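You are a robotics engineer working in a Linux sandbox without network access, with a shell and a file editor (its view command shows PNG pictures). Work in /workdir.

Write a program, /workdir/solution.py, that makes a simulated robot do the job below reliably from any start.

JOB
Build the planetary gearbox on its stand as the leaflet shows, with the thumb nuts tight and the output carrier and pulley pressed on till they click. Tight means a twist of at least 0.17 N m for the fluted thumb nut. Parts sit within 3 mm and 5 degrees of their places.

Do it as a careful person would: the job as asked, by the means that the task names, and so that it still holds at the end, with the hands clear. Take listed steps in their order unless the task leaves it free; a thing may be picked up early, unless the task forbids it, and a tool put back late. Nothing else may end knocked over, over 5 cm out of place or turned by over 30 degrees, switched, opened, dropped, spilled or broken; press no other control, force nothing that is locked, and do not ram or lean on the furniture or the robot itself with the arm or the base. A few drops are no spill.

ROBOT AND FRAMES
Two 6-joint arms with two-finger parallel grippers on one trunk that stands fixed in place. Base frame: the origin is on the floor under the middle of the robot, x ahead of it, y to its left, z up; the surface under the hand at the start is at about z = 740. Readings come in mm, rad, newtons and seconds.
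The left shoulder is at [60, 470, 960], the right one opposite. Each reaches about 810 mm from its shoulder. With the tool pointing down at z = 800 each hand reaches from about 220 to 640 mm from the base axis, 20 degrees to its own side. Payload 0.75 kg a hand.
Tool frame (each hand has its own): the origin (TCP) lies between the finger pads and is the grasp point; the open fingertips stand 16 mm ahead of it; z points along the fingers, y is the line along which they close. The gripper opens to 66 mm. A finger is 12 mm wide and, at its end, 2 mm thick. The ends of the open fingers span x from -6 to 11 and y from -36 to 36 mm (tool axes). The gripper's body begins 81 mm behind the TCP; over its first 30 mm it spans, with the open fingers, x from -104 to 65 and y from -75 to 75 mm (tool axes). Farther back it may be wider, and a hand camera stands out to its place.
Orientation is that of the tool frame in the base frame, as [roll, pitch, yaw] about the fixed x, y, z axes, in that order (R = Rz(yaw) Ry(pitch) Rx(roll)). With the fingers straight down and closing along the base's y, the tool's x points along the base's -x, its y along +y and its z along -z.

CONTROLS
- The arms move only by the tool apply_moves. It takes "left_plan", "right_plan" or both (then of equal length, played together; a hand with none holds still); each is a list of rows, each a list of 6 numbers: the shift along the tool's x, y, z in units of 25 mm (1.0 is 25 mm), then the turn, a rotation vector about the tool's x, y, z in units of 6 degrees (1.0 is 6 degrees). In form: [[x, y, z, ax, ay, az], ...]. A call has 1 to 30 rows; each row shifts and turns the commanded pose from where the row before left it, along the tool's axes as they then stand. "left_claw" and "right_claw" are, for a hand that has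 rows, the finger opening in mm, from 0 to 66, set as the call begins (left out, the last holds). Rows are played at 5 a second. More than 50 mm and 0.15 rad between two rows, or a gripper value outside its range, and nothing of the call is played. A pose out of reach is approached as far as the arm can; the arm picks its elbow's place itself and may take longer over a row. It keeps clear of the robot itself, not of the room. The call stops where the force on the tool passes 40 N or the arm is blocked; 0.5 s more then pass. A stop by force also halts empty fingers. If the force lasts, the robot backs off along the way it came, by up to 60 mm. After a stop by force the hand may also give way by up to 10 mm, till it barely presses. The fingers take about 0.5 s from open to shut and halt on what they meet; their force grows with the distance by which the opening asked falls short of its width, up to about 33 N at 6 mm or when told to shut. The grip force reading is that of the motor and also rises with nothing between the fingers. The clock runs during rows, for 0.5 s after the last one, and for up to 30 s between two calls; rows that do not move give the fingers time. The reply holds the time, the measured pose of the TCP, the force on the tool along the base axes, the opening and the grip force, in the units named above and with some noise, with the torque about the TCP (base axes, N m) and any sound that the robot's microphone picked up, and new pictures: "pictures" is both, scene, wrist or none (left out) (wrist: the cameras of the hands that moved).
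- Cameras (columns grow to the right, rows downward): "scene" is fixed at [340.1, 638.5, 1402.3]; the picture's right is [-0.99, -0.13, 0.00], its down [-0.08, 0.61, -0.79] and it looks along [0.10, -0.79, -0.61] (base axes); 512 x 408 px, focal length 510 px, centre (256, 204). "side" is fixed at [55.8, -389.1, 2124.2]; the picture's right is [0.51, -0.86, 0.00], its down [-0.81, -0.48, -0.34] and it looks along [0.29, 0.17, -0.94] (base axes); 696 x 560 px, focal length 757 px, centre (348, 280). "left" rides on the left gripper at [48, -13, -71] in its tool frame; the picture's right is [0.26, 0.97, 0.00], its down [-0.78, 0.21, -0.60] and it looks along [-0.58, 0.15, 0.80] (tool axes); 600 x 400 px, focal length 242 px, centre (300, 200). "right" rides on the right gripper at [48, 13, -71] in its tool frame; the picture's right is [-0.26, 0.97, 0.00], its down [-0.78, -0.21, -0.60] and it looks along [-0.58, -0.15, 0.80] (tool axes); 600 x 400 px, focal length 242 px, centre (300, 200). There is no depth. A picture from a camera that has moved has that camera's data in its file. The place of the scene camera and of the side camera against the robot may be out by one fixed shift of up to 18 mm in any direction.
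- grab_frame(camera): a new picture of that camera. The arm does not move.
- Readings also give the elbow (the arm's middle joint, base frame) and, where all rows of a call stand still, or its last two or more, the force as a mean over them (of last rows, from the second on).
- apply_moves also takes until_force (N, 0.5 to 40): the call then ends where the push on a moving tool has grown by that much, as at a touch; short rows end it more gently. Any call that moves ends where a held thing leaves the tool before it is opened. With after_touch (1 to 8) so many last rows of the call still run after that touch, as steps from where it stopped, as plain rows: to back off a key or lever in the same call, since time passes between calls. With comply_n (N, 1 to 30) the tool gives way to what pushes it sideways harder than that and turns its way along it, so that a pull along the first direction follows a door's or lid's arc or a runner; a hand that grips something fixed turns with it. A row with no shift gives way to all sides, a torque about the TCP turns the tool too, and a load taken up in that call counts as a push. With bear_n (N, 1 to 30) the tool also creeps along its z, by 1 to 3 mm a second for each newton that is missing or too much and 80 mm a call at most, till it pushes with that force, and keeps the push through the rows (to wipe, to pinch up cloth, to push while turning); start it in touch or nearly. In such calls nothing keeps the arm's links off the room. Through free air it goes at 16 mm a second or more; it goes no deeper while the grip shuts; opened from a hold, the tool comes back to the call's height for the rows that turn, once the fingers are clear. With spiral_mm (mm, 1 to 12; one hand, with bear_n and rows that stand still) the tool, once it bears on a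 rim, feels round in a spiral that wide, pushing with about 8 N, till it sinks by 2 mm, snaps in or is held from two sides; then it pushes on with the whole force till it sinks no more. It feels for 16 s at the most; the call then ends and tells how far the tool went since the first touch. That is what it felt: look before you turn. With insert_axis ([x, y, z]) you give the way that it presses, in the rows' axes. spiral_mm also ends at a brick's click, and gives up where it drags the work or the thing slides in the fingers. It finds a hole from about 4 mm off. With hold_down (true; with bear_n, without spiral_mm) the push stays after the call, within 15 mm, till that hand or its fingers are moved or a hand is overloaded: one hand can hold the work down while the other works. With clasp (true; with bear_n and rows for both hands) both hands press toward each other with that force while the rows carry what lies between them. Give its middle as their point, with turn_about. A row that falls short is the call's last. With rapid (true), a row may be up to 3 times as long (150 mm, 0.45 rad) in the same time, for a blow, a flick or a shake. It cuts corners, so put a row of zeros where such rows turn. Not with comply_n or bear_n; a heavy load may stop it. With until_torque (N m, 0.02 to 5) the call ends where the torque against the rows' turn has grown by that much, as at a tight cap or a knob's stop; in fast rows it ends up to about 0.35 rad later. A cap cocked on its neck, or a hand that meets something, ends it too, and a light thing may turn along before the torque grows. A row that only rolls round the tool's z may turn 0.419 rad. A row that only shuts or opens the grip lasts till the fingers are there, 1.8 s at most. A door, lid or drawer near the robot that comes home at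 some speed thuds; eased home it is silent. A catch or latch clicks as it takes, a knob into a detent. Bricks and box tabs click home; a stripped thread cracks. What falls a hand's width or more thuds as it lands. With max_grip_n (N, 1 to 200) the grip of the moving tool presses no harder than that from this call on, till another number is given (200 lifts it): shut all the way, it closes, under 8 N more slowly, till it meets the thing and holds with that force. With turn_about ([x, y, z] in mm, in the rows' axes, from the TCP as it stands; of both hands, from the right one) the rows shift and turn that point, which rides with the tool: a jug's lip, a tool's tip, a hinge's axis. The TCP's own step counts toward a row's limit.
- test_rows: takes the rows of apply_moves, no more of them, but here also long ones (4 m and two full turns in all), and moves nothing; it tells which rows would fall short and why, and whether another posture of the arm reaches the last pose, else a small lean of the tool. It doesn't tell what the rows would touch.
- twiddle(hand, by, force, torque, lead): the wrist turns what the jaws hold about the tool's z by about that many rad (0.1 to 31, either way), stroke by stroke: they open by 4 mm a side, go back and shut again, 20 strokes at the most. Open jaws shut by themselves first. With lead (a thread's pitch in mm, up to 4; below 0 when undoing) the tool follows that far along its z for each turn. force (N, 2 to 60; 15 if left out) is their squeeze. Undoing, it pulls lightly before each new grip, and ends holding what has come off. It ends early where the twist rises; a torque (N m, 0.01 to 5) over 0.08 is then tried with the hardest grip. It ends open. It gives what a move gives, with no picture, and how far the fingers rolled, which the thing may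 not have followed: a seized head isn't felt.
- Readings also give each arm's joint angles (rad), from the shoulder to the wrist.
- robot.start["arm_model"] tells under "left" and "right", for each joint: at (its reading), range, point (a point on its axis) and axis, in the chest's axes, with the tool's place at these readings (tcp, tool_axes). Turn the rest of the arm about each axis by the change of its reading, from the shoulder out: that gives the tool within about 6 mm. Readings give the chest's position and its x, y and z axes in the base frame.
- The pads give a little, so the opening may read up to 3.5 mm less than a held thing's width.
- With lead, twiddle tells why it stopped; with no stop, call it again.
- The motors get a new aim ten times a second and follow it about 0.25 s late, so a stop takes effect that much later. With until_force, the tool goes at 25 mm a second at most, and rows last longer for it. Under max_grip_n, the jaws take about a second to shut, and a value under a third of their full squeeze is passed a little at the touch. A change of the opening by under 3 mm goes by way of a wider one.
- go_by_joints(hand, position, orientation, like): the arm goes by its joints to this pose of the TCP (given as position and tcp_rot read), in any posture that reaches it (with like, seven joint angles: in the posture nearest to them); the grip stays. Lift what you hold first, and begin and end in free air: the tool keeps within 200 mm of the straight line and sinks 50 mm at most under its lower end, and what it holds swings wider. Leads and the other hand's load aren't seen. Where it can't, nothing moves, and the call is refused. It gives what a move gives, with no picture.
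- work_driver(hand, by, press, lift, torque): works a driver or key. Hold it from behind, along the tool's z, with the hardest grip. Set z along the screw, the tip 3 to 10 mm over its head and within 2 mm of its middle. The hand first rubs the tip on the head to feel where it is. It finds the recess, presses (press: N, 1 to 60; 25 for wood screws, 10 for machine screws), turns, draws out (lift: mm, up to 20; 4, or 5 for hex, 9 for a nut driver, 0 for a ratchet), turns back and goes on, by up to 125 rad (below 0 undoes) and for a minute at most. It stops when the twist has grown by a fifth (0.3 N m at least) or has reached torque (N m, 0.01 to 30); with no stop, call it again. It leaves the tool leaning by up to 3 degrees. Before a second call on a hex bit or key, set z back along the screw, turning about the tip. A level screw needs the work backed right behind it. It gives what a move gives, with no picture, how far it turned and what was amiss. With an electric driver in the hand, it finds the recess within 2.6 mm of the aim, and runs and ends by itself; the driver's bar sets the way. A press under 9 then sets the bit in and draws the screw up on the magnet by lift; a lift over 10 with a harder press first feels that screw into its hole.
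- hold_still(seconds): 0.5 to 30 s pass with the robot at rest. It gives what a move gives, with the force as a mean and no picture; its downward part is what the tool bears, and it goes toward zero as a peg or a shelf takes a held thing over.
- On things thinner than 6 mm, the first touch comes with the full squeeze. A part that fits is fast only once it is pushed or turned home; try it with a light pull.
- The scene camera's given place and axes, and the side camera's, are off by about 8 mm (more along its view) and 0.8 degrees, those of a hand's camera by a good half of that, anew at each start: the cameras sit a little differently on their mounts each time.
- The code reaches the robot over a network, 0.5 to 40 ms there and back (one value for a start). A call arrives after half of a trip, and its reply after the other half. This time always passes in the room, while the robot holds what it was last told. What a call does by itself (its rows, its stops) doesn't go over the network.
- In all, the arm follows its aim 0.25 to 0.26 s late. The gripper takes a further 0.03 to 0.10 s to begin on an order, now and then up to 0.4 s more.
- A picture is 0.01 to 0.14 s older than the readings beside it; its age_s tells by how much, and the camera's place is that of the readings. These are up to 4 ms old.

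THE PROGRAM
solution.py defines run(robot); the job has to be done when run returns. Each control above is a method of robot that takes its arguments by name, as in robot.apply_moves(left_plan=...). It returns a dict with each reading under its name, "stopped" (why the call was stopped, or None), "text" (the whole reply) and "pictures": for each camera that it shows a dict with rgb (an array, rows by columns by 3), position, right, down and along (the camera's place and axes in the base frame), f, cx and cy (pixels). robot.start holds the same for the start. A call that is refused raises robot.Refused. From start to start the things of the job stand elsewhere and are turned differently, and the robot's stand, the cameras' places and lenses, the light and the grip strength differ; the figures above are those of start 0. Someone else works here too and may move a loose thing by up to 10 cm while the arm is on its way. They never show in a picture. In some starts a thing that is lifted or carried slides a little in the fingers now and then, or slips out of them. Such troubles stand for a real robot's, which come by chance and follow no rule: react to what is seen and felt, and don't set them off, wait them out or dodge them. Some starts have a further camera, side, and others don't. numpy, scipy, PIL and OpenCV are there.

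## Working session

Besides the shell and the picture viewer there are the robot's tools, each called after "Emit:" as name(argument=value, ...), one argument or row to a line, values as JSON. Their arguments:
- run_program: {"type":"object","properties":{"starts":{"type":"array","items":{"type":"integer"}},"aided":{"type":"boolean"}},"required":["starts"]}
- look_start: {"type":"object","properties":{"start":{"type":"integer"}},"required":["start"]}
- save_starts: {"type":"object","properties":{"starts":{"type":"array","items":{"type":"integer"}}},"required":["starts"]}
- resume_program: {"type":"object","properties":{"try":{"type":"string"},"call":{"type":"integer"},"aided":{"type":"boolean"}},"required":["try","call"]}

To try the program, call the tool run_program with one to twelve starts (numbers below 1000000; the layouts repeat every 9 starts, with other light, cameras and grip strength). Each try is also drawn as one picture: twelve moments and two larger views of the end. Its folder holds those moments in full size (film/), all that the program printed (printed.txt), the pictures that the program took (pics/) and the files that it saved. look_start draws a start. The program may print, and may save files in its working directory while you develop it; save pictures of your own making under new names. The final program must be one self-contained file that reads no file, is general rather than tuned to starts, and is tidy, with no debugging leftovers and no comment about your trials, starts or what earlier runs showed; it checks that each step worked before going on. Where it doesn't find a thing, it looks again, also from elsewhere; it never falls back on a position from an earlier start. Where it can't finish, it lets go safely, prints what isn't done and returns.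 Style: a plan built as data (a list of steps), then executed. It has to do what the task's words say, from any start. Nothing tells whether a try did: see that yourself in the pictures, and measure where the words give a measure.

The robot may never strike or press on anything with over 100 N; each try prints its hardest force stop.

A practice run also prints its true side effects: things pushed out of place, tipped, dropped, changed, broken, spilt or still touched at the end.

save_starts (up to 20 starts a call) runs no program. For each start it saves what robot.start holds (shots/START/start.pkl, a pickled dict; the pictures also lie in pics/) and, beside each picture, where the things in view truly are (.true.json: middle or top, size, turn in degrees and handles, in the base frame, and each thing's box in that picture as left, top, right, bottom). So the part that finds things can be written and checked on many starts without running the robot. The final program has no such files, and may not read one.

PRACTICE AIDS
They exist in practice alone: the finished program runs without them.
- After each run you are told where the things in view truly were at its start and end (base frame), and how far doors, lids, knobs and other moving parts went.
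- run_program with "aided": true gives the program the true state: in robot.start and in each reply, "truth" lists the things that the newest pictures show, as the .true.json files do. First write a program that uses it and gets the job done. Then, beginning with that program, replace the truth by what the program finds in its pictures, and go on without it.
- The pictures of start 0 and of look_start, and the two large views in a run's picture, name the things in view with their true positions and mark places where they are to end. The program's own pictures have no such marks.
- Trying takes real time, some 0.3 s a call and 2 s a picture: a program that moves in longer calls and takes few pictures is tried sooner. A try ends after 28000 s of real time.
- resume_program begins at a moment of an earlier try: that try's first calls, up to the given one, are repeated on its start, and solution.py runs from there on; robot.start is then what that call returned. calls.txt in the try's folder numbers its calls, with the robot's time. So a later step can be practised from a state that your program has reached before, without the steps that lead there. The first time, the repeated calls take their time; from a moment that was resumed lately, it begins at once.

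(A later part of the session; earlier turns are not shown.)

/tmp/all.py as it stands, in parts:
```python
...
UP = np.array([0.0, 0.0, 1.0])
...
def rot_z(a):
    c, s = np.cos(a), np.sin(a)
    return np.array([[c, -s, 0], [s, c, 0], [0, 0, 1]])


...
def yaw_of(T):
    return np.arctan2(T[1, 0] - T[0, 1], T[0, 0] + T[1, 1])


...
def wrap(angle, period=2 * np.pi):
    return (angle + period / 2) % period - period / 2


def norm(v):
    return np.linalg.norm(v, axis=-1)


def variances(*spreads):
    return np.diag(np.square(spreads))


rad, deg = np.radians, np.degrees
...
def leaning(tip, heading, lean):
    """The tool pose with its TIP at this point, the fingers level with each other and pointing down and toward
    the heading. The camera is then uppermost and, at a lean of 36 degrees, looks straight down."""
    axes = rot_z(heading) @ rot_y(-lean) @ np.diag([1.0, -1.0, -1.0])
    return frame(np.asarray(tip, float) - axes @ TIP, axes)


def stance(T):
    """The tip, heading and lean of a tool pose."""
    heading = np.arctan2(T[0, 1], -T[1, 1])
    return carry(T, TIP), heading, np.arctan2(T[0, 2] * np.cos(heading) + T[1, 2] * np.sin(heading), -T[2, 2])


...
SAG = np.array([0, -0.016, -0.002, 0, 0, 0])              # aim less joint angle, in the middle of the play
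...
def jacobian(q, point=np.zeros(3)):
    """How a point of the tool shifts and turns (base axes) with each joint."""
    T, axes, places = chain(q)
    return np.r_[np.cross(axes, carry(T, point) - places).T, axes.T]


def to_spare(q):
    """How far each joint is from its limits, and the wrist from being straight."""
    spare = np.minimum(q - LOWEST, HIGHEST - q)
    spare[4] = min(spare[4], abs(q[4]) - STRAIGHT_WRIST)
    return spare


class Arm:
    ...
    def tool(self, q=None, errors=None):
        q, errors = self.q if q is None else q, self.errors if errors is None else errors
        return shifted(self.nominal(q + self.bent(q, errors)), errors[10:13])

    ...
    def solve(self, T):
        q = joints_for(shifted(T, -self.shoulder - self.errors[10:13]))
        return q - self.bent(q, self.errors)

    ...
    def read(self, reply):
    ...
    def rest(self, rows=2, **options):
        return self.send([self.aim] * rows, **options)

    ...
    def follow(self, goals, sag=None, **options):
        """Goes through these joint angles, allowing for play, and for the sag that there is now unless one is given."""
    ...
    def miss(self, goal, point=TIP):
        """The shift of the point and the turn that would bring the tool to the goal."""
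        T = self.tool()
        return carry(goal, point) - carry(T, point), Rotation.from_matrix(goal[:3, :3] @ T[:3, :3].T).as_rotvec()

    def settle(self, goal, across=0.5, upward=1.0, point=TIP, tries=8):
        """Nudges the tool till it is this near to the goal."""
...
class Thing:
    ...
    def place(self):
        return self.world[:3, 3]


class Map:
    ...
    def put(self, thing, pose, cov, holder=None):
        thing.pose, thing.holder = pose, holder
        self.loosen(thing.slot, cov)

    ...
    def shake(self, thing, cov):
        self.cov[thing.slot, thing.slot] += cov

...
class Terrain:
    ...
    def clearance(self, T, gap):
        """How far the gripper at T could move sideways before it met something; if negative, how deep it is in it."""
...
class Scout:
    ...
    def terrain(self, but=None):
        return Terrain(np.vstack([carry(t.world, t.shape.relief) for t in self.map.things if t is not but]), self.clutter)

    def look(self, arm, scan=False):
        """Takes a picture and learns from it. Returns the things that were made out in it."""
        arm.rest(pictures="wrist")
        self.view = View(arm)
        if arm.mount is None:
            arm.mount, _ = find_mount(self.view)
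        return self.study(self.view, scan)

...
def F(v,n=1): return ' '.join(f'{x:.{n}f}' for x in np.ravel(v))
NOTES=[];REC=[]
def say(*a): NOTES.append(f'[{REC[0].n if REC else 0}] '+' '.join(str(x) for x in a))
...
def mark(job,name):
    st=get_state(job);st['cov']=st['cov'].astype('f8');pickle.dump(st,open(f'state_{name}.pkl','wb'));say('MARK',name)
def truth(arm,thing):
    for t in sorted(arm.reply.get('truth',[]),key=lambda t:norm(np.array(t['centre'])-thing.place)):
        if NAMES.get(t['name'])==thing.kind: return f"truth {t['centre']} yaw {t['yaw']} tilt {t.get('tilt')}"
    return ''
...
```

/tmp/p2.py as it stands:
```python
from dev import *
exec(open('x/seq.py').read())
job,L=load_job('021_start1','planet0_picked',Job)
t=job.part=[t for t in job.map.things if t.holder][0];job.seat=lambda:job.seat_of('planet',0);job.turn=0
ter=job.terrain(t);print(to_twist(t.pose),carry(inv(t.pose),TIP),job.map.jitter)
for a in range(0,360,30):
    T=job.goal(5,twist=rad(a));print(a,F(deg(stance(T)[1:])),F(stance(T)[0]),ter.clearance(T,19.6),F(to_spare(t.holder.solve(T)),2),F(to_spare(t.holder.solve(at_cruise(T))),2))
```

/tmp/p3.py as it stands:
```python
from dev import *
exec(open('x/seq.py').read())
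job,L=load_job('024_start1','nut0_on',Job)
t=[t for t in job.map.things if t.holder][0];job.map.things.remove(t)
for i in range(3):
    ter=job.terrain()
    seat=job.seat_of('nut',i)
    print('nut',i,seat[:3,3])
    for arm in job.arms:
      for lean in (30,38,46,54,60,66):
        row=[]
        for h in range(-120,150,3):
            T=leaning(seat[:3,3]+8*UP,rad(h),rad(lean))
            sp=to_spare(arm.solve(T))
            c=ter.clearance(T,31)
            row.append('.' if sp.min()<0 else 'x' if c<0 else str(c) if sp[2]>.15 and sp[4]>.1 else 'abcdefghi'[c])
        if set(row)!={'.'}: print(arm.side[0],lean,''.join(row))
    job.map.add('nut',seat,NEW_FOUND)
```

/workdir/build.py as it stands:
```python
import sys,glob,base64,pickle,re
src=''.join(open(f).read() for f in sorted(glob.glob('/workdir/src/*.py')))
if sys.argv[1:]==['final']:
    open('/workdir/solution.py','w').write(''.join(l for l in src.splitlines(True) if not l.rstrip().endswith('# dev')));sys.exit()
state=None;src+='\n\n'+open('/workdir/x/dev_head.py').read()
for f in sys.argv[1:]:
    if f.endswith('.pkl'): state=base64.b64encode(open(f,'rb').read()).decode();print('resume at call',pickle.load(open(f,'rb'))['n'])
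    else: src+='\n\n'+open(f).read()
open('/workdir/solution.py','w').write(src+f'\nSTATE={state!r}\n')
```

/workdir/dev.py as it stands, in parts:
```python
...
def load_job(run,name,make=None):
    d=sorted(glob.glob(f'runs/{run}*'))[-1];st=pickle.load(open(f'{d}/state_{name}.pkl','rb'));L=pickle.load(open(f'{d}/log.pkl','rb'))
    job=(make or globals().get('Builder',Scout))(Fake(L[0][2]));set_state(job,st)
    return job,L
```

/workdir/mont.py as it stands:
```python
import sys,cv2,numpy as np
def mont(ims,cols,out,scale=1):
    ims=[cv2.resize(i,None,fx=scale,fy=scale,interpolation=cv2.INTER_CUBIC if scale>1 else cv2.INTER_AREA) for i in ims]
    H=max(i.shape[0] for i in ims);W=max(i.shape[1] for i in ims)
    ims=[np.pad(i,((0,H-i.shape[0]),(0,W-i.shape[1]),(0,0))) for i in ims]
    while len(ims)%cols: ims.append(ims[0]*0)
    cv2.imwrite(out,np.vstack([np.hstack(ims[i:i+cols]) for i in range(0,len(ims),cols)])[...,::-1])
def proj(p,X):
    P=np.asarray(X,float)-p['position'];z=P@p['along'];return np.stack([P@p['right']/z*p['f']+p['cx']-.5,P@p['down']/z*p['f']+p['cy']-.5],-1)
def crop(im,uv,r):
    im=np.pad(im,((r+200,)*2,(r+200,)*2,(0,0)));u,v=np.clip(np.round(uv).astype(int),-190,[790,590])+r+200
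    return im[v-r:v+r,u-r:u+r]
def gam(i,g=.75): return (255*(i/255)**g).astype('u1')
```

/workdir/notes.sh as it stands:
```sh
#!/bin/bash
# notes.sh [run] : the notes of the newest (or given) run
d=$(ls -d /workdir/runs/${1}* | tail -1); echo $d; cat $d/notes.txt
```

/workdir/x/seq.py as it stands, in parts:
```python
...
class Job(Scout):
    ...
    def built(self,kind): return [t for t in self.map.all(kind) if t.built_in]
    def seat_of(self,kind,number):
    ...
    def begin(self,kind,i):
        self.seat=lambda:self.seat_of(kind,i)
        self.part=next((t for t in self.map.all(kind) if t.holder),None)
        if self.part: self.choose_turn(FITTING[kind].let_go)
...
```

```bash
cd /workdir; for r in 020_start1 020_start9 022_start1 023_start1 024_start1; do echo $r $(ls -l --time-style=+%T runs/$r/solution.py runs/$r/notes.txt runs/$r/film.png| awk '{print $6}') $(ls runs/$r/pics/*.png | wc -l) $(ls -lt --time-style=+%T runs/$r/pics/*.png | awk '{print $6}' | sed -n '1p;$p'); done; ls -l --time-style=+%T /tmp/p3.py /tmp/p2.py x/m.py; tail -3 runs/024_start1/calls.txt; ./py -c "
import pickle
L=pickle.load(open('runs/024_start1/log.pkl','rb'))
for i in (5,6,7): print(L[i][2]['text'])
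print(L[6][2]['truth'])
s=pickle.load(open('shots/1/start.pkl','rb'));print(s['arm_model']['right'])"
```

```text
020_start1 00:00:00 01:44:05 01:39:30 65 00:00:00 00:00:00
020_start9 00:00:00 01:42:03 01:39:31 38 00:00:00 00:00:00
022_start1 00:00:00 01:58:27 01:54:50 44 00:00:00 00:00:00
023_start1 00:00:00 02:05:09 01:59:13 20 00:00:00 00:00:00
024_start1 00:00:00 02:09:46 02:06:18 11 00:00:00 00:00:00
-rw-r--r-- 1 agent agent  487 01:54:18 /tmp/p2.py
-rw-r--r-- 1 agent agent  724 02:11:43 /tmp/p3.py
-rw-r--r-- 1 agent agent 1256 02:06:11 x/m.py
566 793.8 s apply_moves
567 795.1 s apply_moves
568 796.2 s apply_moves
clock: 729.2
left_position: [318.7, 330.0, 933.8]
left_tcp_rot: [3.072, -0.782, 0.028]
left_contact_force: [0.5, 0.2, -0.4]
left_torque: [-0.03, 0.0, 0.01]
left_finger_gap: 12.0
left_gripper_force: 0.1
left_joint angles: [0.834, -0.396, 0.0, 2.63, -1.108, 0.578, -1.445]
left_elbow: [19.0, 515.1, 1259.9]
right_position: [625.6, -44.4, 854.1]
right_tcp_rot: [3.049, -0.777, 1.066]
right_contact_force: [5.4, 2.6, -0.9]
right_torque: [-0.01, 0.07, 0.01]
right_finger_gap: 22.8
right_gripper_force: 21.9
right_joint angles: [0.576, 0.998, 0.0, 0.831, 0.445, 0.611, 2.414]
right_elbow: [299.0, -315.0, 1073.1]
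right joints allow a turn about the tool's z of: [0.524, -5.411]
chest position: [0.1, 0.1, 960.0]
chest axes: [[1.0, 0.0, 0.0001], [0.0, 1.0, 0.0], [-0.0001, 0.0, 1.0]]
clock: 730.3
left_position: [318.7, 330.0, 933.8]
left_tcp_rot: [3.072, -0.782, 0.028]
left_contact_force: [0.2, -0.1, -0.7]
left_mean force: [0.08, 0.2, 0.12]
left_torque: [0.01, 0.02, -0.01]
left_finger_gap: 12.0
left_gripper_force: 0.1
left_joint angles: [0.834, -0.396, 0.0, 2.63, -1.108, 0.578, -1.445]
left_elbow: [19.0, 515.1, 1259.9]
right_position: [625.9, -44.9, 853.8]
right_tcp_rot: [3.049, -0.777, 1.061]
right_contact_force: [6.1, 2.9, -0.4]
right_mean force: [6.01, 3.53, -1.07]
right_torque: [0.0, 0.12, 0.04]
right_finger_gap: 30.8
right_gripper_force: 0.1
right_joint angles: [0.576, 0.997, 0.0, 0.833, 0.442, 0.609, 2.421]
right_elbow: [298.0, -314.9, 1073.0]
right joints allow a turn about the tool's z of: [0.524, -5.411]
chest position: [0.1, 0.1, 960.0]
chest axes: [[1.0, 0.0, 0.0], [0.0, 1.0, 0.0], [0.0, 0.0, 1.0]]
clock: 732.6
left_position: [318.7, 330.0, 933.8]
left_tcp_rot: [3.072, -0.782, 0.028]
left_contact_force: [-0.6, 0.3, 0.2]
left_torque: [0.03, 0.02, 0.05]
left_finger_gap: 12.0
left_gripper_force: 0.1
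left_joint angles: [0.834, -0.396, 0.0, 2.63, -1.108, 0.578, -1.445]
left_elbow: [19.0, 515.1, 1259.9]
right_position: [627.3, -44.4, 853.5]
right_tcp_rot: [3.075, -0.768, 1.306]
right_contact_force: [-5.8, -2.8, 0.1]
right_torque: [0.04, -0.03, -0.02]
right_finger_gap: 30.8
right_gripper_force: 0.1
right_joint angles: [0.518, 1.148, 0.0, 0.527, 0.595, 0.916, 2.145]
right_elbow: [319.1, -322.0, 1028.0]
right joints allow a turn about the tool's z of: [0.873, -5.061]
chest position: [0.1, 0.1, 960.0]
chest axes: [[1.0, 0.0, 0.0], [0.0, 1.0, 0.0], [0.0, 0.0, 1.0]]
[{'name': 'sun gear', 'centre': [585.0, -40.0, 804.0], 'size': [27.0, 27.0, 19.0], 'yaw': -180.0, 'tilt': 0, 'foot_top_z': [794.0, 813.0]}, {'name': 'bare stepper motor', 'centre': [585.0, -40.0, 777.0], 'size': [42.0, 42.0, 62.0], 'yaw': 180.0, 'tilt': 0, 'foot_top_z': [746.0, 808.0]}, {'name': 'ring gear housing', 'centre': [591.0, -40.0, 795.0], 'size': [103.0, 102.0, 21.0], 'yaw': -90.0, 'tilt': 0, 'foot_top_z': [784.0, 805.0]}, {'name': 'pinned planet carrier', 'centre': [584.0, -41.0, 805.0], 'size': [63.0, 63.0, 31.0], 'yaw': 0.0, 'tilt': 0, 'foot_top_z': [789.0, 820.0]}, {'name': 'bearing bridge', 'centre': [597.0, -40.0, 823.0], 'size': [103.0, 91.0, 36.0], 'yaw': -90.0, 'tilt': 0, 'foot_top_z': [805.0, 841.0]}, {'name': 'sealed bearing', 'centre': [733.0, -299.0, 744.0], 'size': [26.0, 26.0, 8.0], 'yaw': -114.0, 'tilt': 0, 'foot_top_z': [740.0, 748.0]}, {'name': 'spacer collar', 'centre': [619.0, -384.0, 744.0], 'size': [17.0, 17.0, 8.0], 'yaw': -124.0, 'tilt': 0, 'foot_top_z': [740.0, 748.0]}, {'name': 'planet gear', 'centre': [584.0, -16.0, 804.0], 'size': [27.0, 27.0, 19.0], 'yaw': 79.0, 'tilt': 0, 'foot_top_z': [794.0, 813.0]}, {'name': 'planet gear', 'centre': [560.0, -41.0, 804.0], 'size': [27.0,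 27.0, 19.0], 'yaw': 134.0, 'tilt': 0, 'foot_top_z': [794.0, 813.0]}, {'name': 'planet gear', 'centre': [608.0, -40.0, 804.0], 'size': [27.0, 27.0, 19.0], 'yaw': -16.0, 'tilt': 0, 'foot_top_z': [794.0, 813.0]}, {'name': 'planet gear', 'centre': [584.0, -64.0, 804.0], 'size': [27.0, 27.0, 19.0], 'yaw': 47.0, 'tilt': 0, 'foot_top_z': [794.0, 813.0]}, {'name': 'output carrier', 'centre': [584.0, -41.0, 839.0], 'size': [63.0, 63.0, 50.0], 'yaw': -90.0, 'tilt': 0, 'foot_top_z': [814.0, 864.0]}, {'name': 'belt pulley', 'centre': [494.0, -365.0, 748.0], 'size': [28.0, 28.0, 16.0], 'yaw': -61.0, 'tilt': 0, 'foot_top_z': [740.0, 756.0]}, {'name': 'fluted thumb nut', 'centre': [747.0, -395.0, 748.0], 'size': [24.0, 24.0, 15.0], 'yaw': -66.0, 'tilt': 0, 'foot_top_z': [740.0, 755.0]}, {'name': 'fluted thumb nut', 'centre': [628.0, -449.0, 748.0], 'size': [24.0, 24.0, 15.0], 'yaw': -123.0, 'tilt': 0, 'foot_top_z': [740.0, 755.0]}, {'name': 'fluted thumb nut', 'centre': [635.0, -40.0, 845.0], 'size': [24.0, 24.0, 15.0], 'yaw': -94.0, 'tilt': 0, 'foot_top_z': [837.0, 852.0]}]
{'at': [0.2042, -0.08255, 0.0, 1.58493, -0.00209, 1.65318, 0.20246], 'range': [[-3.05433, 3.05433], [-1.81514, 1.22173], [0.0, 0.0], [0.03491, 3.10669], [-3.05433, 3.05433], [-1.8326, 2.19911], [-3.05433, 3.05433]], 'point': [[60.0, -470.0, -48.0], [60.0, -470.0, 0.0], [60.0, -470.0, 0.0], [93.9, -463.0, 303.9], [289.3, -422.5, 317.5], [387.0, -402.3, 324.4], [385.6, -402.8, 219.6]], 'axis': [[0.0, 0.0, 1.0], [-0.2028, 0.9792, 0.0], [0.0, 0.0, 0.0], [-0.2028, 0.9792, 0.0], [0.9769, 0.2024, 0.0683], [-0.2027, 0.9792, -0.0021], [-0.0133, -0.0049, -0.9999]], 'slides': [False, False, False, False, False, False, False], 'tcp': [384.4, -403.3, 124.7], 'tool_axes': [[-0.9999, -0.0008, 0.0125], [-0.0009, 1.0, -0.0049], [-0.0125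, -0.0049, -0.9999]]}
```

```bash
cd /workdir && cat > x/m.py <<'E'
def swing(job,arm,tip,heading,lean):
    ter=job.terrain(job.part);step=rad(1.5)
    ok=lambda h:to_spare(arm.solve(leaning(tip,h,lean))).min()>0 and ter.clearance(leaning(tip,h,lean),30)>0
    hi=lo=heading
    while ok(hi+step): hi+=step
    while ok(lo-step): lo-=step
    return hi,lo
def main(job):
    job.begin('nut',0);t=job.part;arm=t.holder
    seat=job.seat();h=7.8;_,heading,lean=stance(arm.tool())
    tip=lambda:job.seat()[:3,3]+UP*(h+8.5)
    hi,lo=swing(job,arm,tip()-7*UP,heading,lean);say('swing',deg(hi),deg(lo))
    arm.rest(3,claw=30);job.map.put(t,t.world,variances(.3,.3,1,.01,.01,.1));t.built_in=True
    sag=SAG.copy();turned=0
    for n in range(260):
        path=[arm.solve(leaning(tip(),a,lean)) for a in np.linspace(lo,hi,int((hi-lo)/.09)+2)]
        arm.follow([arm.q,arm.q,*path[1:]] if 0 else path[1:],sag);e=arm.miss(leaning(tip(),hi,lean))[0]
        sag+=.5*(path[-1]-arm.q)
        if norm(e)>3: arm.settle(leaning(tip(),hi,lean),1.5,1.5,tries=3)
        arm.rest(1,claw=0);arm.follow(path[-2::-1],sag);s='| end '+F(arm.miss(leaning(tip(),lo,lean))[0])+' '+F(deg(arm.miss(leaning(tip(),lo,lean))[1]))+' F '+F(arm.force)+' T '+F(arm.torque,2)+' gap '+F(arm.gap)
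        turned+=hi-lo
        if n%10==0 or h<1.2 and n%2==0:
            arm.rest(2,claw=30);job.map.shake(t,variances(0,0,.5,0,0,.4));job.look(arm);h=t.place[2]-job.seat()[2,3];s+=f' h {h:.2f} turned {deg(turned):.0f} '+truth(arm,t)
            if n%30==0: mark(job,f'n{n}')
        else: arm.rest(1,claw=30)
        say(n,'start',F(e),s)
        if n>=61: break
E
./py build.py x/seq.py x/m.py runs/024_start1/state_nut0_on.pkl
```

```text
resume at call 523
```

Emit:
resume_program(
  try="024_start1",
  call=523,
  aided=true,
)

```text
start 1: the program ran to its end; ended at 1034 s after 259 calls; force stops 0; side effects: none; picture: runs/025_start1/film.png
truly, at the start (base frame, mm): sun gear middle [466.0, -68.0, 749.0], turned -94.0 degrees; bare stepper motor middle [391.0, 6.0, 771.0], turned -89.0 degrees; ring gear housing middle [695.0, 153.0, 751.0], turned -89.0 degrees; pinned planet carrier middle [466.0, 134.0, 755.0], turned -54.0 degrees; bearing bridge middle [657.0, -192.0, 758.0], turned -79.0 degrees; sealed bearing middle [733.0, -299.0, 744.0], turned -114.0 degrees; spacer collar middle [619.0, -384.0, 744.0], turned -124.0 degrees; planet gear middle [470.0, -131.0, 749.0], turned 84.0 degrees; planet gear middle [384.0, -215.0, 749.0], turned 109.0 degrees; planet gear middle [558.0, -133.0, 749.0], turned 38.0 degrees; planet gear middle [527.0, -227.0, 749.0], turned 108.0 degrees; output carrier middle [633.0, -305.0, 765.0], turned -61.0 degrees; belt pulley middle [494.0, -365.0, 748.0], turned -61.0 degrees; fluted thumb nut middle [747.0, -395.0, 748.0], turned -66.0 degrees; fluted thumb nut middle [628.0, -449.0, 748.0], turned -123.0 degrees; fluted thumb nut middle [443.0, -391.0, 748.0], turned -114.0 degrees
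truly, at the end (base frame, mm): sun gear middle [584.0, -40.0, 804.0], turned -180.0 degrees; bare stepper motor middle [585.0, -40.0, 777.0], turned -180.0 degrees; ring gear housing middle [591.0, -40.0, 795.0], turned -90.0 degrees; pinned planet carrier middle [584.0, -40.0, 805.0], turned 0.0 degrees; bearing bridge middle [597.0, -40.0, 823.0], turned -90.0 degrees; sealed bearing middle [733.0, -299.0, 744.0], turned -114.0 degrees; spacer collar middle [619.0, -384.0, 744.0], turned -124.0 degrees; planet gear middle [584.0, -16.0, 804.0], turned 78.0 degrees; planet gear middle [560.0, -40.0, 804.0], turned 134.0 degrees; planet gear middle [608.0, -40.0, 804.0], turned -16.0 degrees; planet gear middle [584.0, -64.0, 804.0], turned 46.0 degrees; output carrier middle [584.0, -40.0, 839.0], turned -90.0 degrees; belt pulley middle [494.0, -365.0, 748.0], turned -61.0 degrees; fluted thumb nut middle [747.0, -395.0, 748.0], turned -66.0 degrees; fluted thumb nut middle [628.0, -449.0, 748.0], turned -123.0 degrees; fluted thumb nut middle [635.0, -40.0, 841.0], turned 88.0 degrees
```

```bash
cd /workdir; ./notes.sh | grep -v ' look ' | cut -c1-190 | awk 'NR<16 || /truth/ || /STOP|HEARD/'
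```

```text
/workdir/runs/025_start1
[523] TURN 8.5 65.0 45.4 0.53 1.08 0.69 0.58 0.77 2.19
[523] swing 73.49148375124147 53.99148375124151
[532] MARK n0
[532] 0 start -2.5 -0.4 -3.5 | end -0.6 -1.1 -6.5 -0.8 0.6 -0.4 F 8.1 6.0 0.8 T 0.00 0.06 0.06 gap 0.0 h 7.79 turned 19 truth [635.0, -40.0, 845.0] yaw -101.0 tilt 0
[536] 1 start 0.6 -1.8 -1.3 | end -0.4 -1.1 -1.7 -0.4 0.5 -0.5 F 9.3 6.6 -1.0 T 0.01 0.07 0.06 gap 22.5
[540] 2 start -0.0 -1.0 -0.5 | end -0.2 -0.9 -0.9 -0.6 0.4 -0.3 F 11.5 8.4 -2.2 T 0.09 0.09 0.02 gap 22.8
[544] 3 start -0.6 1.7 -0.8 | end 0.8 0.5 -0.7 -0.1 0.3 -0.8 F 5.6 3.3 -0.4 T 0.01 0.10 0.08 gap 22.8
[548] 4 start -0.3 -0.3 -0.1 | end 0.1 -0.2 0.1 -0.2 -0.1 -0.1 F 7.4 3.9 -1.3 T 0.10 0.11 0.02 gap 22.8
[552] 5 start 0.5 -0.5 -0.1 | end 0.2 -0.1 0.4 -0.0 0.2 -0.6 F 6.2 3.3 0.2 T -0.01 0.11 0.06 gap 22.8
[556] 6 start 0.1 -0.0 0.0 | end 0.2 -0.1 -0.2 -0.3 0.3 -0.2 F 8.2 4.9 -0.9 T 0.06 -0.05 0.03 gap 22.5
[560] 7 start -1.2 1.0 0.6 | end 0.3 -0.0 0.2 0.1 0.2 -0.4 F 5.6 3.8 -1.7 T -0.05 0.05 0.09 gap 23.0
[564] 8 start -0.3 -0.1 -1.2 | end -0.1 -0.6 -1.4 -0.1 0.0 -0.3 F 5.3 3.2 0.2 T 0.02 0.08 0.09 gap 22.5
[568] 9 start 0.0 -0.7 0.3 | end 0.1 -0.7 -0.9 -0.5 0.4 -0.2 F 15.7 11.5 -3.7 T 0.09 -0.01 -0.01 gap 23.0
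[573] 10 start 0.5 -1.1 0.8 | end 0.2 -0.4 -0.4 -0.4 0.7 0.1 F 17.7 11.8 -4.1 T 0.08 0.05 0.02 gap 22.5 h 7.23 turned 214 truth [635.0, -40.0, 844.0] yaw 59.0 tilt 0
[614] 20 start -0.4 -0.3 -0.2 | end -0.0 -0.6 -1.4 -0.6 0.7 -0.1 F 16.8 11.6 -4.1 T 0.11 0.02 0.03 gap 23.0 h 6.69 turned 409 truth [635.0, -40.0, 844.0] yaw -150.0 tilt 0
[655] 30 start 0.1 -0.5 -0.2 | end 0.0 -0.6 -1.4 -0.7 0.6 0.0 F 13.5 10.9 -2.7 T 0.07 0.05 0.00 gap 22.8 h 6.02 turned 604 truth [635.0, -40.0, 843.0] yaw 2.0 tilt 0
[696] 40 start -0.8 -1.5 -0.6 | end 0.0 -0.9 -1.1 -0.6 0.4 0.1 F 17.6 12.5 -4.5 T 0.07 0.01 0.02 gap 22.8 h 5.57 turned 799 truth [635.0, -40.0, 842.0] yaw 153.0 tilt 0
[737] 50 start 1.4 0.1 -1.1 | end 0.8 0.4 -1.3 -0.5 0.3 -0.4 F 7.2 5.0 -0.6 T 0.02 0.09 0.04 gap 22.8 h 4.99 turned 994 truth [635.0, -40.0, 842.0] yaw -48.0 tilt 0
[778] 60 start -0.4 -1.7 -0.0 | end 0.4 -0.3 0.1 -0.5 0.2 -0.0 F 18.4 12.0 -4.1 T 0.09 0.00 0.01 gap 22.8 h 4.52 turned 1189 truth [635.0, -40.0, 841.0] yaw 108.0 tilt 0
```

```bash
cd /workdir && ls runs/025_start1/*.pkl && cat > x/m.py <<'E'
def swing(job,arm,tip,heading,lean,but):
    ter=job.terrain(but);step=rad(1.5)
    ok=lambda h:to_spare(arm.solve(leaning(tip,h,lean))).min()>0 and ter.clearance(leaning(tip,h,lean),30)>0
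    hi=lo=heading
    while ok(hi+step): hi+=step
    while ok(lo-step): lo-=step
    return hi,lo
def main(job):
    t=job.built('nut')[0];arm=job.arms[1];job.seat=lambda:job.seat_of('nut',0)
    h=t.place[2]-job.seat()[2,3];_,heading,lean=stance(arm.tool())
    tip=lambda:job.seat()[:3,3]+UP*(h+8.5)
    hi,lo=rad(73.5),rad(54)
    sag=SAG.copy();turned=0;still=0
    for n in range(120):
        path=[arm.solve(leaning(tip(),a,lean)) for a in np.linspace(lo,hi,int((hi-lo)/.09)+2)]
        arm.follow(path[1:],sag);e=arm.miss(leaning(tip(),hi,lean))[0]
        sag+=.5*(path[-1]-arm.q)
        if norm(e)>3: arm.settle(leaning(tip(),hi,lean),1.5,1.5,tries=3)
        arm.rest(1,claw=0);arm.follow(path[-2::-1],sag);s='| end '+F(arm.miss(leaning(tip(),lo,lean))[0])+' '+F(deg(arm.miss(leaning(tip(),lo,lean))[1]))+' F '+F(arm.force)+' T '+F(arm.torque,2)+' gap '+F(arm.gap)
        turned+=hi-lo
        if n%12==0 or h<1.2 and n%3==0 or h<.6:
            y0=yaw_of(t.pose)
            arm.rest(2,claw=30);job.map.shake(t,variances(0,0,.2,0,0,.4));job.look(arm);h=t.place[2]-job.seat()[2,3];s+=f' h {h:.2f} dy {deg(wrap(yaw_of(t.pose)-y0,np.pi/4)):.1f} '+truth(arm,t)[6:]
            mark(job,f'm{n}');NOTES.pop()
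            still+=h<.6 and abs(deg(wrap(yaw_of(t.pose)-y0,np.pi/4)))<8
        else: arm.rest(1,claw=30)
        say(n,'start',F(e),s)
        if still>7: break
E
./py build.py x/seq.py x/m.py runs/025_start1/state_n60.pkl
```

```text
runs/025_start1/log.pkl
runs/025_start1/state_n0.pkl
runs/025_start1/state_n30.pkl
runs/025_start1/state_n60.pkl
resume at call 778
```

Emit:
resume_program(
  try="025_start1",
  call=778,
  aided=true,
)

```text
start 1: the program ran to its end; ended at 1599 s after 493 calls; force stops 0; side effects: none; picture: runs/026_start1/film.png
truly, at the start (base frame, mm): sun gear middle [466.0, -68.0, 749.0], turned -94.0 degrees; bare stepper motor middle [391.0, 6.0, 771.0], turned -89.0 degrees; ring gear housing middle [695.0, 153.0, 751.0], turned -89.0 degrees; pinned planet carrier middle [466.0, 134.0, 755.0], turned -54.0 degrees; bearing bridge middle [657.0, -192.0, 758.0], turned -79.0 degrees; sealed bearing middle [733.0, -299.0, 744.0], turned -114.0 degrees; spacer collar middle [619.0, -384.0, 744.0], turned -124.0 degrees; planet gear middle [470.0, -131.0, 749.0], turned 84.0 degrees; planet gear middle [384.0, -215.0, 749.0], turned 109.0 degrees; planet gear middle [558.0, -133.0, 749.0], turned 38.0 degrees; planet gear middle [527.0, -227.0, 749.0], turned 108.0 degrees; output carrier middle [633.0, -305.0, 765.0], turned -61.0 degrees; belt pulley middle [494.0, -365.0, 748.0], turned -61.0 degrees; fluted thumb nut middle [747.0, -395.0, 748.0], turned -66.0 degrees; fluted thumb nut middle [628.0, -449.0, 748.0], turned -123.0 degrees; fluted thumb nut middle [443.0, -391.0, 748.0], turned -114.0 degrees
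truly, at the end (base frame, mm): sun gear middle [585.0, -40.0, 804.0], turned -180.0 degrees; bare stepper motor middle [585.0, -40.0, 777.0], turned 180.0 degrees; ring gear housing middle [591.0, -40.0, 795.0], turned -90.0 degrees; pinned planet carrier middle [584.0, -40.0, 805.0], turned 0.0 degrees; bearing bridge middle [597.0, -40.0, 823.0], turned -90.0 degrees; sealed bearing middle [733.0, -299.0, 744.0], turned -114.0 degrees; spacer collar middle [619.0, -384.0, 744.0], turned -124.0 degrees; planet gear middle [584.0, -16.0, 804.0], turned 78.0 degrees; planet gear middle [560.0, -40.0, 804.0], turned 134.0 degrees; planet gear middle [608.0, -40.0, 804.0], turned -16.0 degrees; planet gear middle [584.0, -64.0, 804.0], turned 46.0 degrees; output carrier middle [584.0, -40.0, 839.0], turned -90.0 degrees; belt pulley middle [494.0, -365.0, 748.0], turned -61.0 degrees; fluted thumb nut middle [747.0, -395.0, 748.0], turned -66.0 degrees; fluted thumb nut middle [628.0, -449.0, 748.0], turned -123.0 degrees; fluted thumb nut middle [635.0, -40.0, 839.0], turned -126.0 degrees
```

```bash
cd /workdir; ./notes.sh | grep -v ' look ' | cut -c1-190 | awk '/tilt/ || /STOP|HEARD|Error/'
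```

```text
[786] 0 start -1.7 -2.1 -2.7 | end 0.3 -0.1 -0.6 -0.2 0.4 -0.8 F 6.2 4.0 0.2 T 0.01 0.07 0.04 gap 22.8 h 4.35 dy -21.1 [635.0, -40.0, 841.0] yaw 87.0 tilt 0
[835] 12 start 0.4 -0.7 0.6 | end 0.1 -0.3 -0.1 -0.3 0.4 -0.3 F 10.3 7.4 -2.3 T 0.12 -0.05 -0.03 gap 22.8 h 3.99 dy -21.4 [635.0, -40.0, 841.0] yaw -160.0 tilt 0
[884] 24 start 0.5 0.1 1.0 | end 0.5 0.1 0.5 -0.1 0.1 -0.3 F 9.6 5.8 -2.2 T 0.01 0.01 0.01 gap 23.0 h 3.43 dy 12.1 [635.0, -40.0, 840.0] yaw -57.0 tilt 0
[933] 36 start 0.1 0.3 -0.1 | end 0.5 0.0 -0.8 -0.5 0.4 -0.2 F 8.2 5.2 -1.5 T 0.03 0.05 -0.01 gap 22.5 h 2.78 dy -18.8 [635.0, -40.0, 839.0] yaw 59.0 tilt 0
[982] 48 start 0.8 -0.3 0.1 | end 0.3 -0.1 -0.3 0.2 0.7 -1.1 F 6.7 3.2 -1.2 T 0.02 0.09 0.26 gap 22.8 h 2.33 dy 6.4 [635.0, -40.0, 839.0] yaw -115.0 tilt 0
[1031] 60 start -0.6 -0.1 0.3 | end 0.3 -0.3 0.4 0.1 0.6 -0.9 F 8.1 4.6 -1.8 T 0.06 0.08 0.17 gap 22.8 h 1.98 dy -3.2 [635.0, -40.0, 839.0] yaw -118.0 tilt 0
[1080] 72 start -0.1 -0.0 -0.6 | end 0.3 -0.0 -0.9 -0.0 0.3 -0.5 F 7.2 4.2 -1.1 T 0.01 0.06 0.02 gap 22.5 h 1.87 dy -2.3 [635.0, -40.0, 839.0] yaw -120.0 tilt 0
[1129] 84 start 0.5 0.3 0.3 | end 1.2 1.3 0.0 -0.1 0.4 -0.6 F 8.0 5.9 -1.2 T 0.05 0.07 0.04 gap 22.5 h 1.77 dy -1.1 [635.0, -40.0, 839.0] yaw -122.0 tilt 0
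[1178] 96 start 0.1 -0.8 -0.7 | end 1.5 1.5 -0.7 0.1 0.2 -0.5 F 6.5 3.9 0.1 T 0.05 0.16 0.16 gap 22.5 h 1.75 dy -2.1 [635.0, -40.0, 839.0] yaw -124.0 tilt 0
[1227] 108 start -0.1 0.4 0.0 | end 1.4 1.6 0.2 -0.0 0.6 -0.6 F 6.8 3.5 -1.5 T 0.03 0.13 0.15 gap 22.5 h 1.69 dy -1.0 [635.0, -40.0, 839.0] yaw -125.0 tilt 0
```

```bash
cd /workdir && cat > /tmp/n1.py <<'E'
from dev import *
exec(open('x/seq.py').read())
job,L=load_job('026_start1','m48',Job)
arm=job.arms[1];nut=job.built('nut')[0].place
n=0
for i,(k,kw,o) in enumerate(L):
    if kw.get('right_claw')==0:
        arm.read(L[i+1][2]);w=np.r_[arm.force,1000*arm.torque];J=jacobian(arm.q);tau=J.T@w/1000
        r=arm.tool()[:3,3]-nut;Tz=arm.torque[2]+np.cross(r,arm.force)[2]/1000
        if 38<n<62 or n>108: print(n,F(tau,2),'| Tz',F([arm.torque[2],Tz],2),'gap',arm.gap,L[i+1][2]['right_gripper_force'],'head',F(deg(stance(arm.tool())[1:])))
        n+=1
print((J[5]),J[3:,3:])
E
./py /tmp/n1.py
```

```text
39 -0.76 -0.52 -2.06 0.11 -1.51 -0.00 | Tz 0.03 0.08 gap 22.8 21.6 head 54.5 46.4
40 -0.75 0.13 -0.94 0.04 -0.77 0.04 | Tz 0.06 0.10 gap 22.8 21.8 head 54.5 46.0
41 -0.27 0.78 -0.96 0.12 -0.97 0.06 | Tz 0.01 0.04 gap 22.8 22.0 head 54.4 46.5
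42 -0.10 -0.13 -1.78 0.16 -1.32 0.00 | Tz 0.02 0.06 gap 22.8 21.7 head 54.2 46.6
43 -0.63 0.86 -1.66 0.10 -1.54 0.03 | Tz 0.04 0.09 gap 22.5 23.0 head 54.2 46.5
44 -0.75 -0.12 -2.48 0.11 -1.86 -0.00 | Tz 0.03 0.10 gap 22.8 21.9 head 54.2 46.5
45 -0.47 -0.22 -1.55 0.05 -1.05 -0.10 | Tz 0.25 0.30 gap 22.8 22.4 head 55.1 45.9
46 -0.83 -0.08 -0.68 -0.05 -0.44 -0.09 | Tz 0.27 0.31 gap 22.8 21.9 head 55.1 46.2
47 -0.41 -0.64 -1.56 0.07 -0.93 -0.11 | Tz 0.26 0.30 gap 22.8 21.8 head 54.7 46.2
48 -0.78 0.10 -1.09 -0.06 -0.83 -0.12 | Tz 0.26 0.30 gap 22.8 22.0 head 55.1 46.2
49 -0.47 -0.80 -1.79 0.08 -1.10 -0.08 | Tz 0.18 0.22 gap 22.8 22.2 head 55.0 46.2
50 -0.67 -0.41 -1.88 -0.00 -1.32 -0.12 | Tz 0.18 0.23 gap 22.8 21.9 head 55.0 46.2
51 -0.42 -0.01 -1.34 -0.03 -0.95 -0.13 | Tz 0.21 0.25 gap 22.5 21.6 head 54.5 46.2
52 -0.33 0.07 -1.46 0.10 -1.06 -0.05 | Tz 0.19 0.23 gap 22.8 22.1 head 54.8 46.1
53 0.16 -0.25 -1.41 0.12 -0.92 -0.09 | Tz 0.18 0.21 gap 22.8 22.2 head 55.1 46.2
54 -0.45 -0.05 -1.35 -0.03 -1.03 -0.10 | Tz 0.10 0.14 gap 22.8 22.2 head 54.8 46.3
55 -0.50 0.41 -0.80 0.02 -0.68 -0.02 | Tz 0.14 0.18 gap 22.8 22.2 head 54.7 46.1
56 -0.48 -0.62 -1.65 0.11 -1.02 -0.04 | Tz 0.18 0.22 gap 22.8 21.8 head 54.7 46.3
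57 -1.24 -0.49 -1.34 -0.02 -0.92 -0.04 | Tz 0.18 0.23 gap 22.8 22.0 head 54.7 46.1
58 -0.47 -0.51 -1.49 0.07 -0.93 -0.07 | Tz 0.20 0.24 gap 22.8 22.3 head 54.7 46.4
59 -0.47 -0.37 -1.57 0.00 -1.07 -0.13 | Tz 0.21 0.25 gap 22.5 21.8 head 54.9 46.1
60 -0.68 0.27 -1.31 0.04 -1.07 -0.05 | Tz 0.17 0.21 gap 22.8 22.3 head 54.9 46.2
61 -0.99 0.44 -0.57 -0.06 -0.59 -0.04 | Tz 0.16 0.20 gap 22.8 21.9 head 55.0 46.3
109 -0.53 -0.05 -1.24 0.10 -0.86 -0.00 | Tz 0.17 0.22 gap 22.5 22.4 head 54.7 46.0
110 -0.47 -0.28 -1.54 0.09 -1.07 -0.02 | Tz 0.10 0.15 gap 22.5 22.2 head 54.7 46.2
111 -1.01 0.73 -1.35 0.01 -1.25 -0.01 | Tz 0.11 0.18 gap 22.5 21.7 head 54.3 46.4
112 -0.60 -0.54 -1.20 0.11 -0.74 0.04 | Tz 0.06 0.10 gap 22.5 21.6 head 54.4 46.1
113 -0.31 -0.24 -1.32 0.09 -0.89 -0.06 | Tz 0.17 0.21 gap 22.5 21.8 head 54.8 46.2
114 -0.43 0.02 -1.69 0.07 -1.21 -0.07 | Tz 0.17 0.23 gap 22.5 21.8 head 54.6 46.2
115 -0.07 0.09 -1.14 0.09 -0.76 -0.07 | Tz 0.23 0.27 gap 22.5 21.7 head 54.6 46.2
116 -0.48 -0.84 -1.60 0.10 -0.94 -0.01 | Tz 0.09 0.13 gap 22.5 22.0 head 54.6 46.4
117 -1.05 -0.95 -1.66 0.06 -0.98 -0.00 | Tz 0.13 0.18 gap 22.5 22.4 head 54.4 46.4
118 -0.47 0.09 -1.02 0.02 -0.74 -0.07 | Tz 0.21 0.25 gap 22.5 22.2 head 54.6 46.1
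119 -0.25 -0.05 -1.12 0.11 -0.73 -0.03 | Tz 0.21 0.24 gap 22.5 22.2 head 54.8 46.2
[ 1.    0.    0.   -0.29  0.44 -0.7 ] [[ 0.8  -0.37  0.43]
 [ 0.52  0.82  0.57]
 [-0.29  0.44 -0.7 ]]
```

```bash
cd /workdir && cat > x/m.py <<'E'
def main(job):
    t=job.built('nut')[0];arm=job.arms[1];job.seat=lambda:job.seat_of('nut',0)
    _,heading,lean=stance(arm.tool());hi,lo=rad(73.5),rad(54);sag=SAG.copy()
    def rep():
        r=arm.tool()[:3,3]-t.place;return f'{deg(stance(arm.tool())[1]):.1f}:{arm.torque[2]+np.cross(r,arm.force)[2]/1000:.2f}/{arm.gap}'
    def back(tip,lean):
        path=[arm.solve(leaning(tip,a,lean)) for a in np.linspace(lo,hi,5)]
        arm.follow(path[1:],sag);sag[:]+=.5*(path[-1]-arm.q);arm.settle(leaning(tip,hi,lean),1.,1.,tries=4)
    def end():
        arm.rest(2,claw=30);job.map.shake(t,variances(0,0,.2,0,0,.2));job.look(arm);say(f'yaw {deg(yaw_of(t.pose)):.1f}',truth(arm,t))
    for name,tip,claw in (('free',t.place+8.5*UP,30),('tip',t.place+8.5*UP,0),('low',t.place+5*UP,0),('high',t.place+12*UP,0),('deep',t.place+5*UP+5*rot_z(rad(64))[:,0],0)):
        back(tip,lean);arm.rest(3,claw=claw);o=[rep()]
        for a in np.linspace(hi,lo,9)[1:]:
            arm.follow([arm.solve(leaning(tip,a,lean))],sag);o.append(rep())
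        say(name,*o);end()
    tip=t.place+8.5*UP
    for lim in (.1,.17,.25,.32,.4):
        back(tip,lean);arm.rest(3,claw=0)
        arm.follow([arm.solve(leaning(tip,a,lean)) for a in np.linspace(hi,lo,16)[1:]],sag,until_torque=lim);say(lim,rep(),arm.reply['stopped']);end()
E
./py build.py x/seq.py x/m.py runs/026_start1/state_m48.pkl
```

```text
resume at call 982
```

Emit:
resume_program(
  try="026_start1",
  call=982,
  aided=true,
)

```text
start 1: the program ran to its end; ended at 1395 s after 118 calls; force stops 0; side effects: none; picture: runs/027_start1/film.png
truly, at the start (base frame, mm): sun gear middle [466.0, -68.0, 749.0], turned -94.0 degrees; bare stepper motor middle [391.0, 6.0, 771.0], turned -89.0 degrees; ring gear housing middle [695.0, 153.0, 751.0], turned -89.0 degrees; pinned planet carrier middle [466.0, 134.0, 755.0], turned -54.0 degrees; bearing bridge middle [657.0, -192.0, 758.0], turned -79.0 degrees; sealed bearing middle [733.0, -299.0, 744.0], turned -114.0 degrees; spacer collar middle [619.0, -384.0, 744.0], turned -124.0 degrees; planet gear middle [470.0, -131.0, 749.0], turned 84.0 degrees; planet gear middle [384.0, -215.0, 749.0], turned 109.0 degrees; planet gear middle [558.0, -133.0, 749.0], turned 38.0 degrees; planet gear middle [527.0, -227.0, 749.0], turned 108.0 degrees; output carrier middle [633.0, -305.0, 765.0], turned -61.0 degrees; belt pulley middle [494.0, -365.0, 748.0], turned -61.0 degrees; fluted thumb nut middle [747.0, -395.0, 748.0], turned -66.0 degrees; fluted thumb nut middle [628.0, -449.0, 748.0], turned -123.0 degrees; fluted thumb nut middle [443.0, -391.0, 748.0], turned -114.0 degrees
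truly, at the end (base frame, mm): sun gear middle [585.0, -40.0, 804.0], turned -180.0 degrees; bare stepper motor middle [585.0, -40.0, 777.0], turned -180.0 degrees; ring gear housing middle [591.0, -40.0, 795.0], turned -90.0 degrees; pinned planet carrier middle [584.0, -40.0, 805.0], turned 0.0 degrees; bearing bridge middle [597.0, -40.0, 823.0], turned -90.0 degrees; sealed bearing middle [733.0, -299.0, 744.0], turned -114.0 degrees; spacer collar middle [619.0, -384.0, 744.0], turned -124.0 degrees; planet gear middle [585.0, -16.0, 804.0], turned 78.0 degrees; planet gear middle [560.0, -41.0, 804.0], turned 134.0 degrees; planet gear middle [608.0, -40.0, 804.0], turned -15.0 degrees; planet gear middle [584.0, -64.0, 804.0], turned 45.0 degrees; output carrier middle [584.0, -40.0, 839.0], turned -90.0 degrees; belt pulley middle [494.0, -365.0, 748.0], turned -61.0 degrees; fluted thumb nut middle [747.0, -395.0, 748.0], turned -66.0 degrees; fluted thumb nut middle [628.0, -449.0, 748.0], turned -123.0 degrees; fluted thumb nut middle [635.0, -40.0, 839.0], turned -134.0 degrees
```

```bash
cd /workdir; ./notes.sh | grep -v ' look ' | cut -c1-220
```

```text
/workdir/runs/027_start1
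[996] free 73.8:0.01/29.8 71.4:0.15/29.8 69.3:0.07/29.8 66.8:0.10/29.8 64.0:0.12/29.8 61.6:0.10/29.8 59.3:0.07/29.8 56.9:0.09/29.8 54.7:0.07/29.8
[998] yaw 65.7 truth [635.0, -40.0, 839.0] yaw -115.0 tilt 0
[1012] tip 73.5:0.05/22.8 72.0:0.30/22.8 69.7:0.36/22.5 66.8:0.31/22.5 64.4:0.29/22.5 62.1:0.26/22.5 59.6:0.24/22.5 56.8:0.21/22.5 54.7:0.25/22.8
[1014] yaw 63.2 truth [635.0, -40.0, 839.0] yaw -117.0 tilt 0
[1028] low 73.1:-0.05/22.8 71.0:0.26/22.8 68.9:0.30/22.5 66.5:0.33/22.5 64.4:0.30/22.5 62.2:0.25/22.5 59.3:0.24/22.5 56.8:0.21/22.5 54.6:0.23/22.5
[1030] yaw 52.7 truth [635.0, -40.0, 839.0] yaw -128.0 tilt 0
[1040] high 73.6:-0.01/22.8 71.2:0.07/22.8 68.5:0.09/22.8 66.4:0.18/22.5 64.1:0.22/22.5 61.5:0.08/22.5 59.6:0.19/22.5 56.9:0.15/22.5 54.3:0.01/22.0
[1042] yaw 52.8 truth [635.0, -40.0, 839.0] yaw -128.0 tilt 0
[1056] deep 73.3:-0.04/23.0 71.9:0.18/23.0 69.4:0.22/23.0 67.0:0.30/23.0 64.8:0.30/22.8 62.2:0.28/22.8 60.0:0.29/22.5 57.5:0.26/22.5 55.0:0.26/22.5
[1058] yaw 52.1 truth [635.0, -40.0, 839.0] yaw -128.0 tilt 0
[1063] STOP right stopped in row 3 (right hand): the torque grew by the amount asked; the commanded pose is now the measured one [] 0.51 1.13 0.60 0.64 0.87 2.08
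[1063] 0.1 70.8:-0.28/23.0 stopped in row 3 (right hand): the torque grew by the amount asked; the commanded pose is now the measured one
[1065] yaw 52.0 truth [635.0, -40.0, 839.0] yaw -128.0 tilt 0
[1072] 0.17 55.2:0.12/22.5 None
[1074] yaw 51.8 truth [635.0, -40.0, 839.0] yaw -129.0 tilt 0
[1081] STOP right stopped in row 6 (right hand): the held thing left the tool; the commanded pose is now the measured one [] 0.51 1.09 0.65 0.64 0.83 2.09
[1081] 0.25 69.5:-0.07/0.0 stopped in row 6 (right hand): the held thing left the tool; the commanded pose is now the measured one
[1083] yaw 51.6 truth [635.0, -40.0, 839.0] yaw -129.0 tilt 0
[1090] 0.32 54.8:0.22/22.5 None
[1092] yaw 47.2 truth [635.0, -40.0, 839.0] yaw -133.0 tilt 0
[1098] 0.4 54.6:0.15/22.8 None
[1100] yaw 46.8 truth [635.0, -40.0, 839.0] yaw -134.0 tilt 0
```

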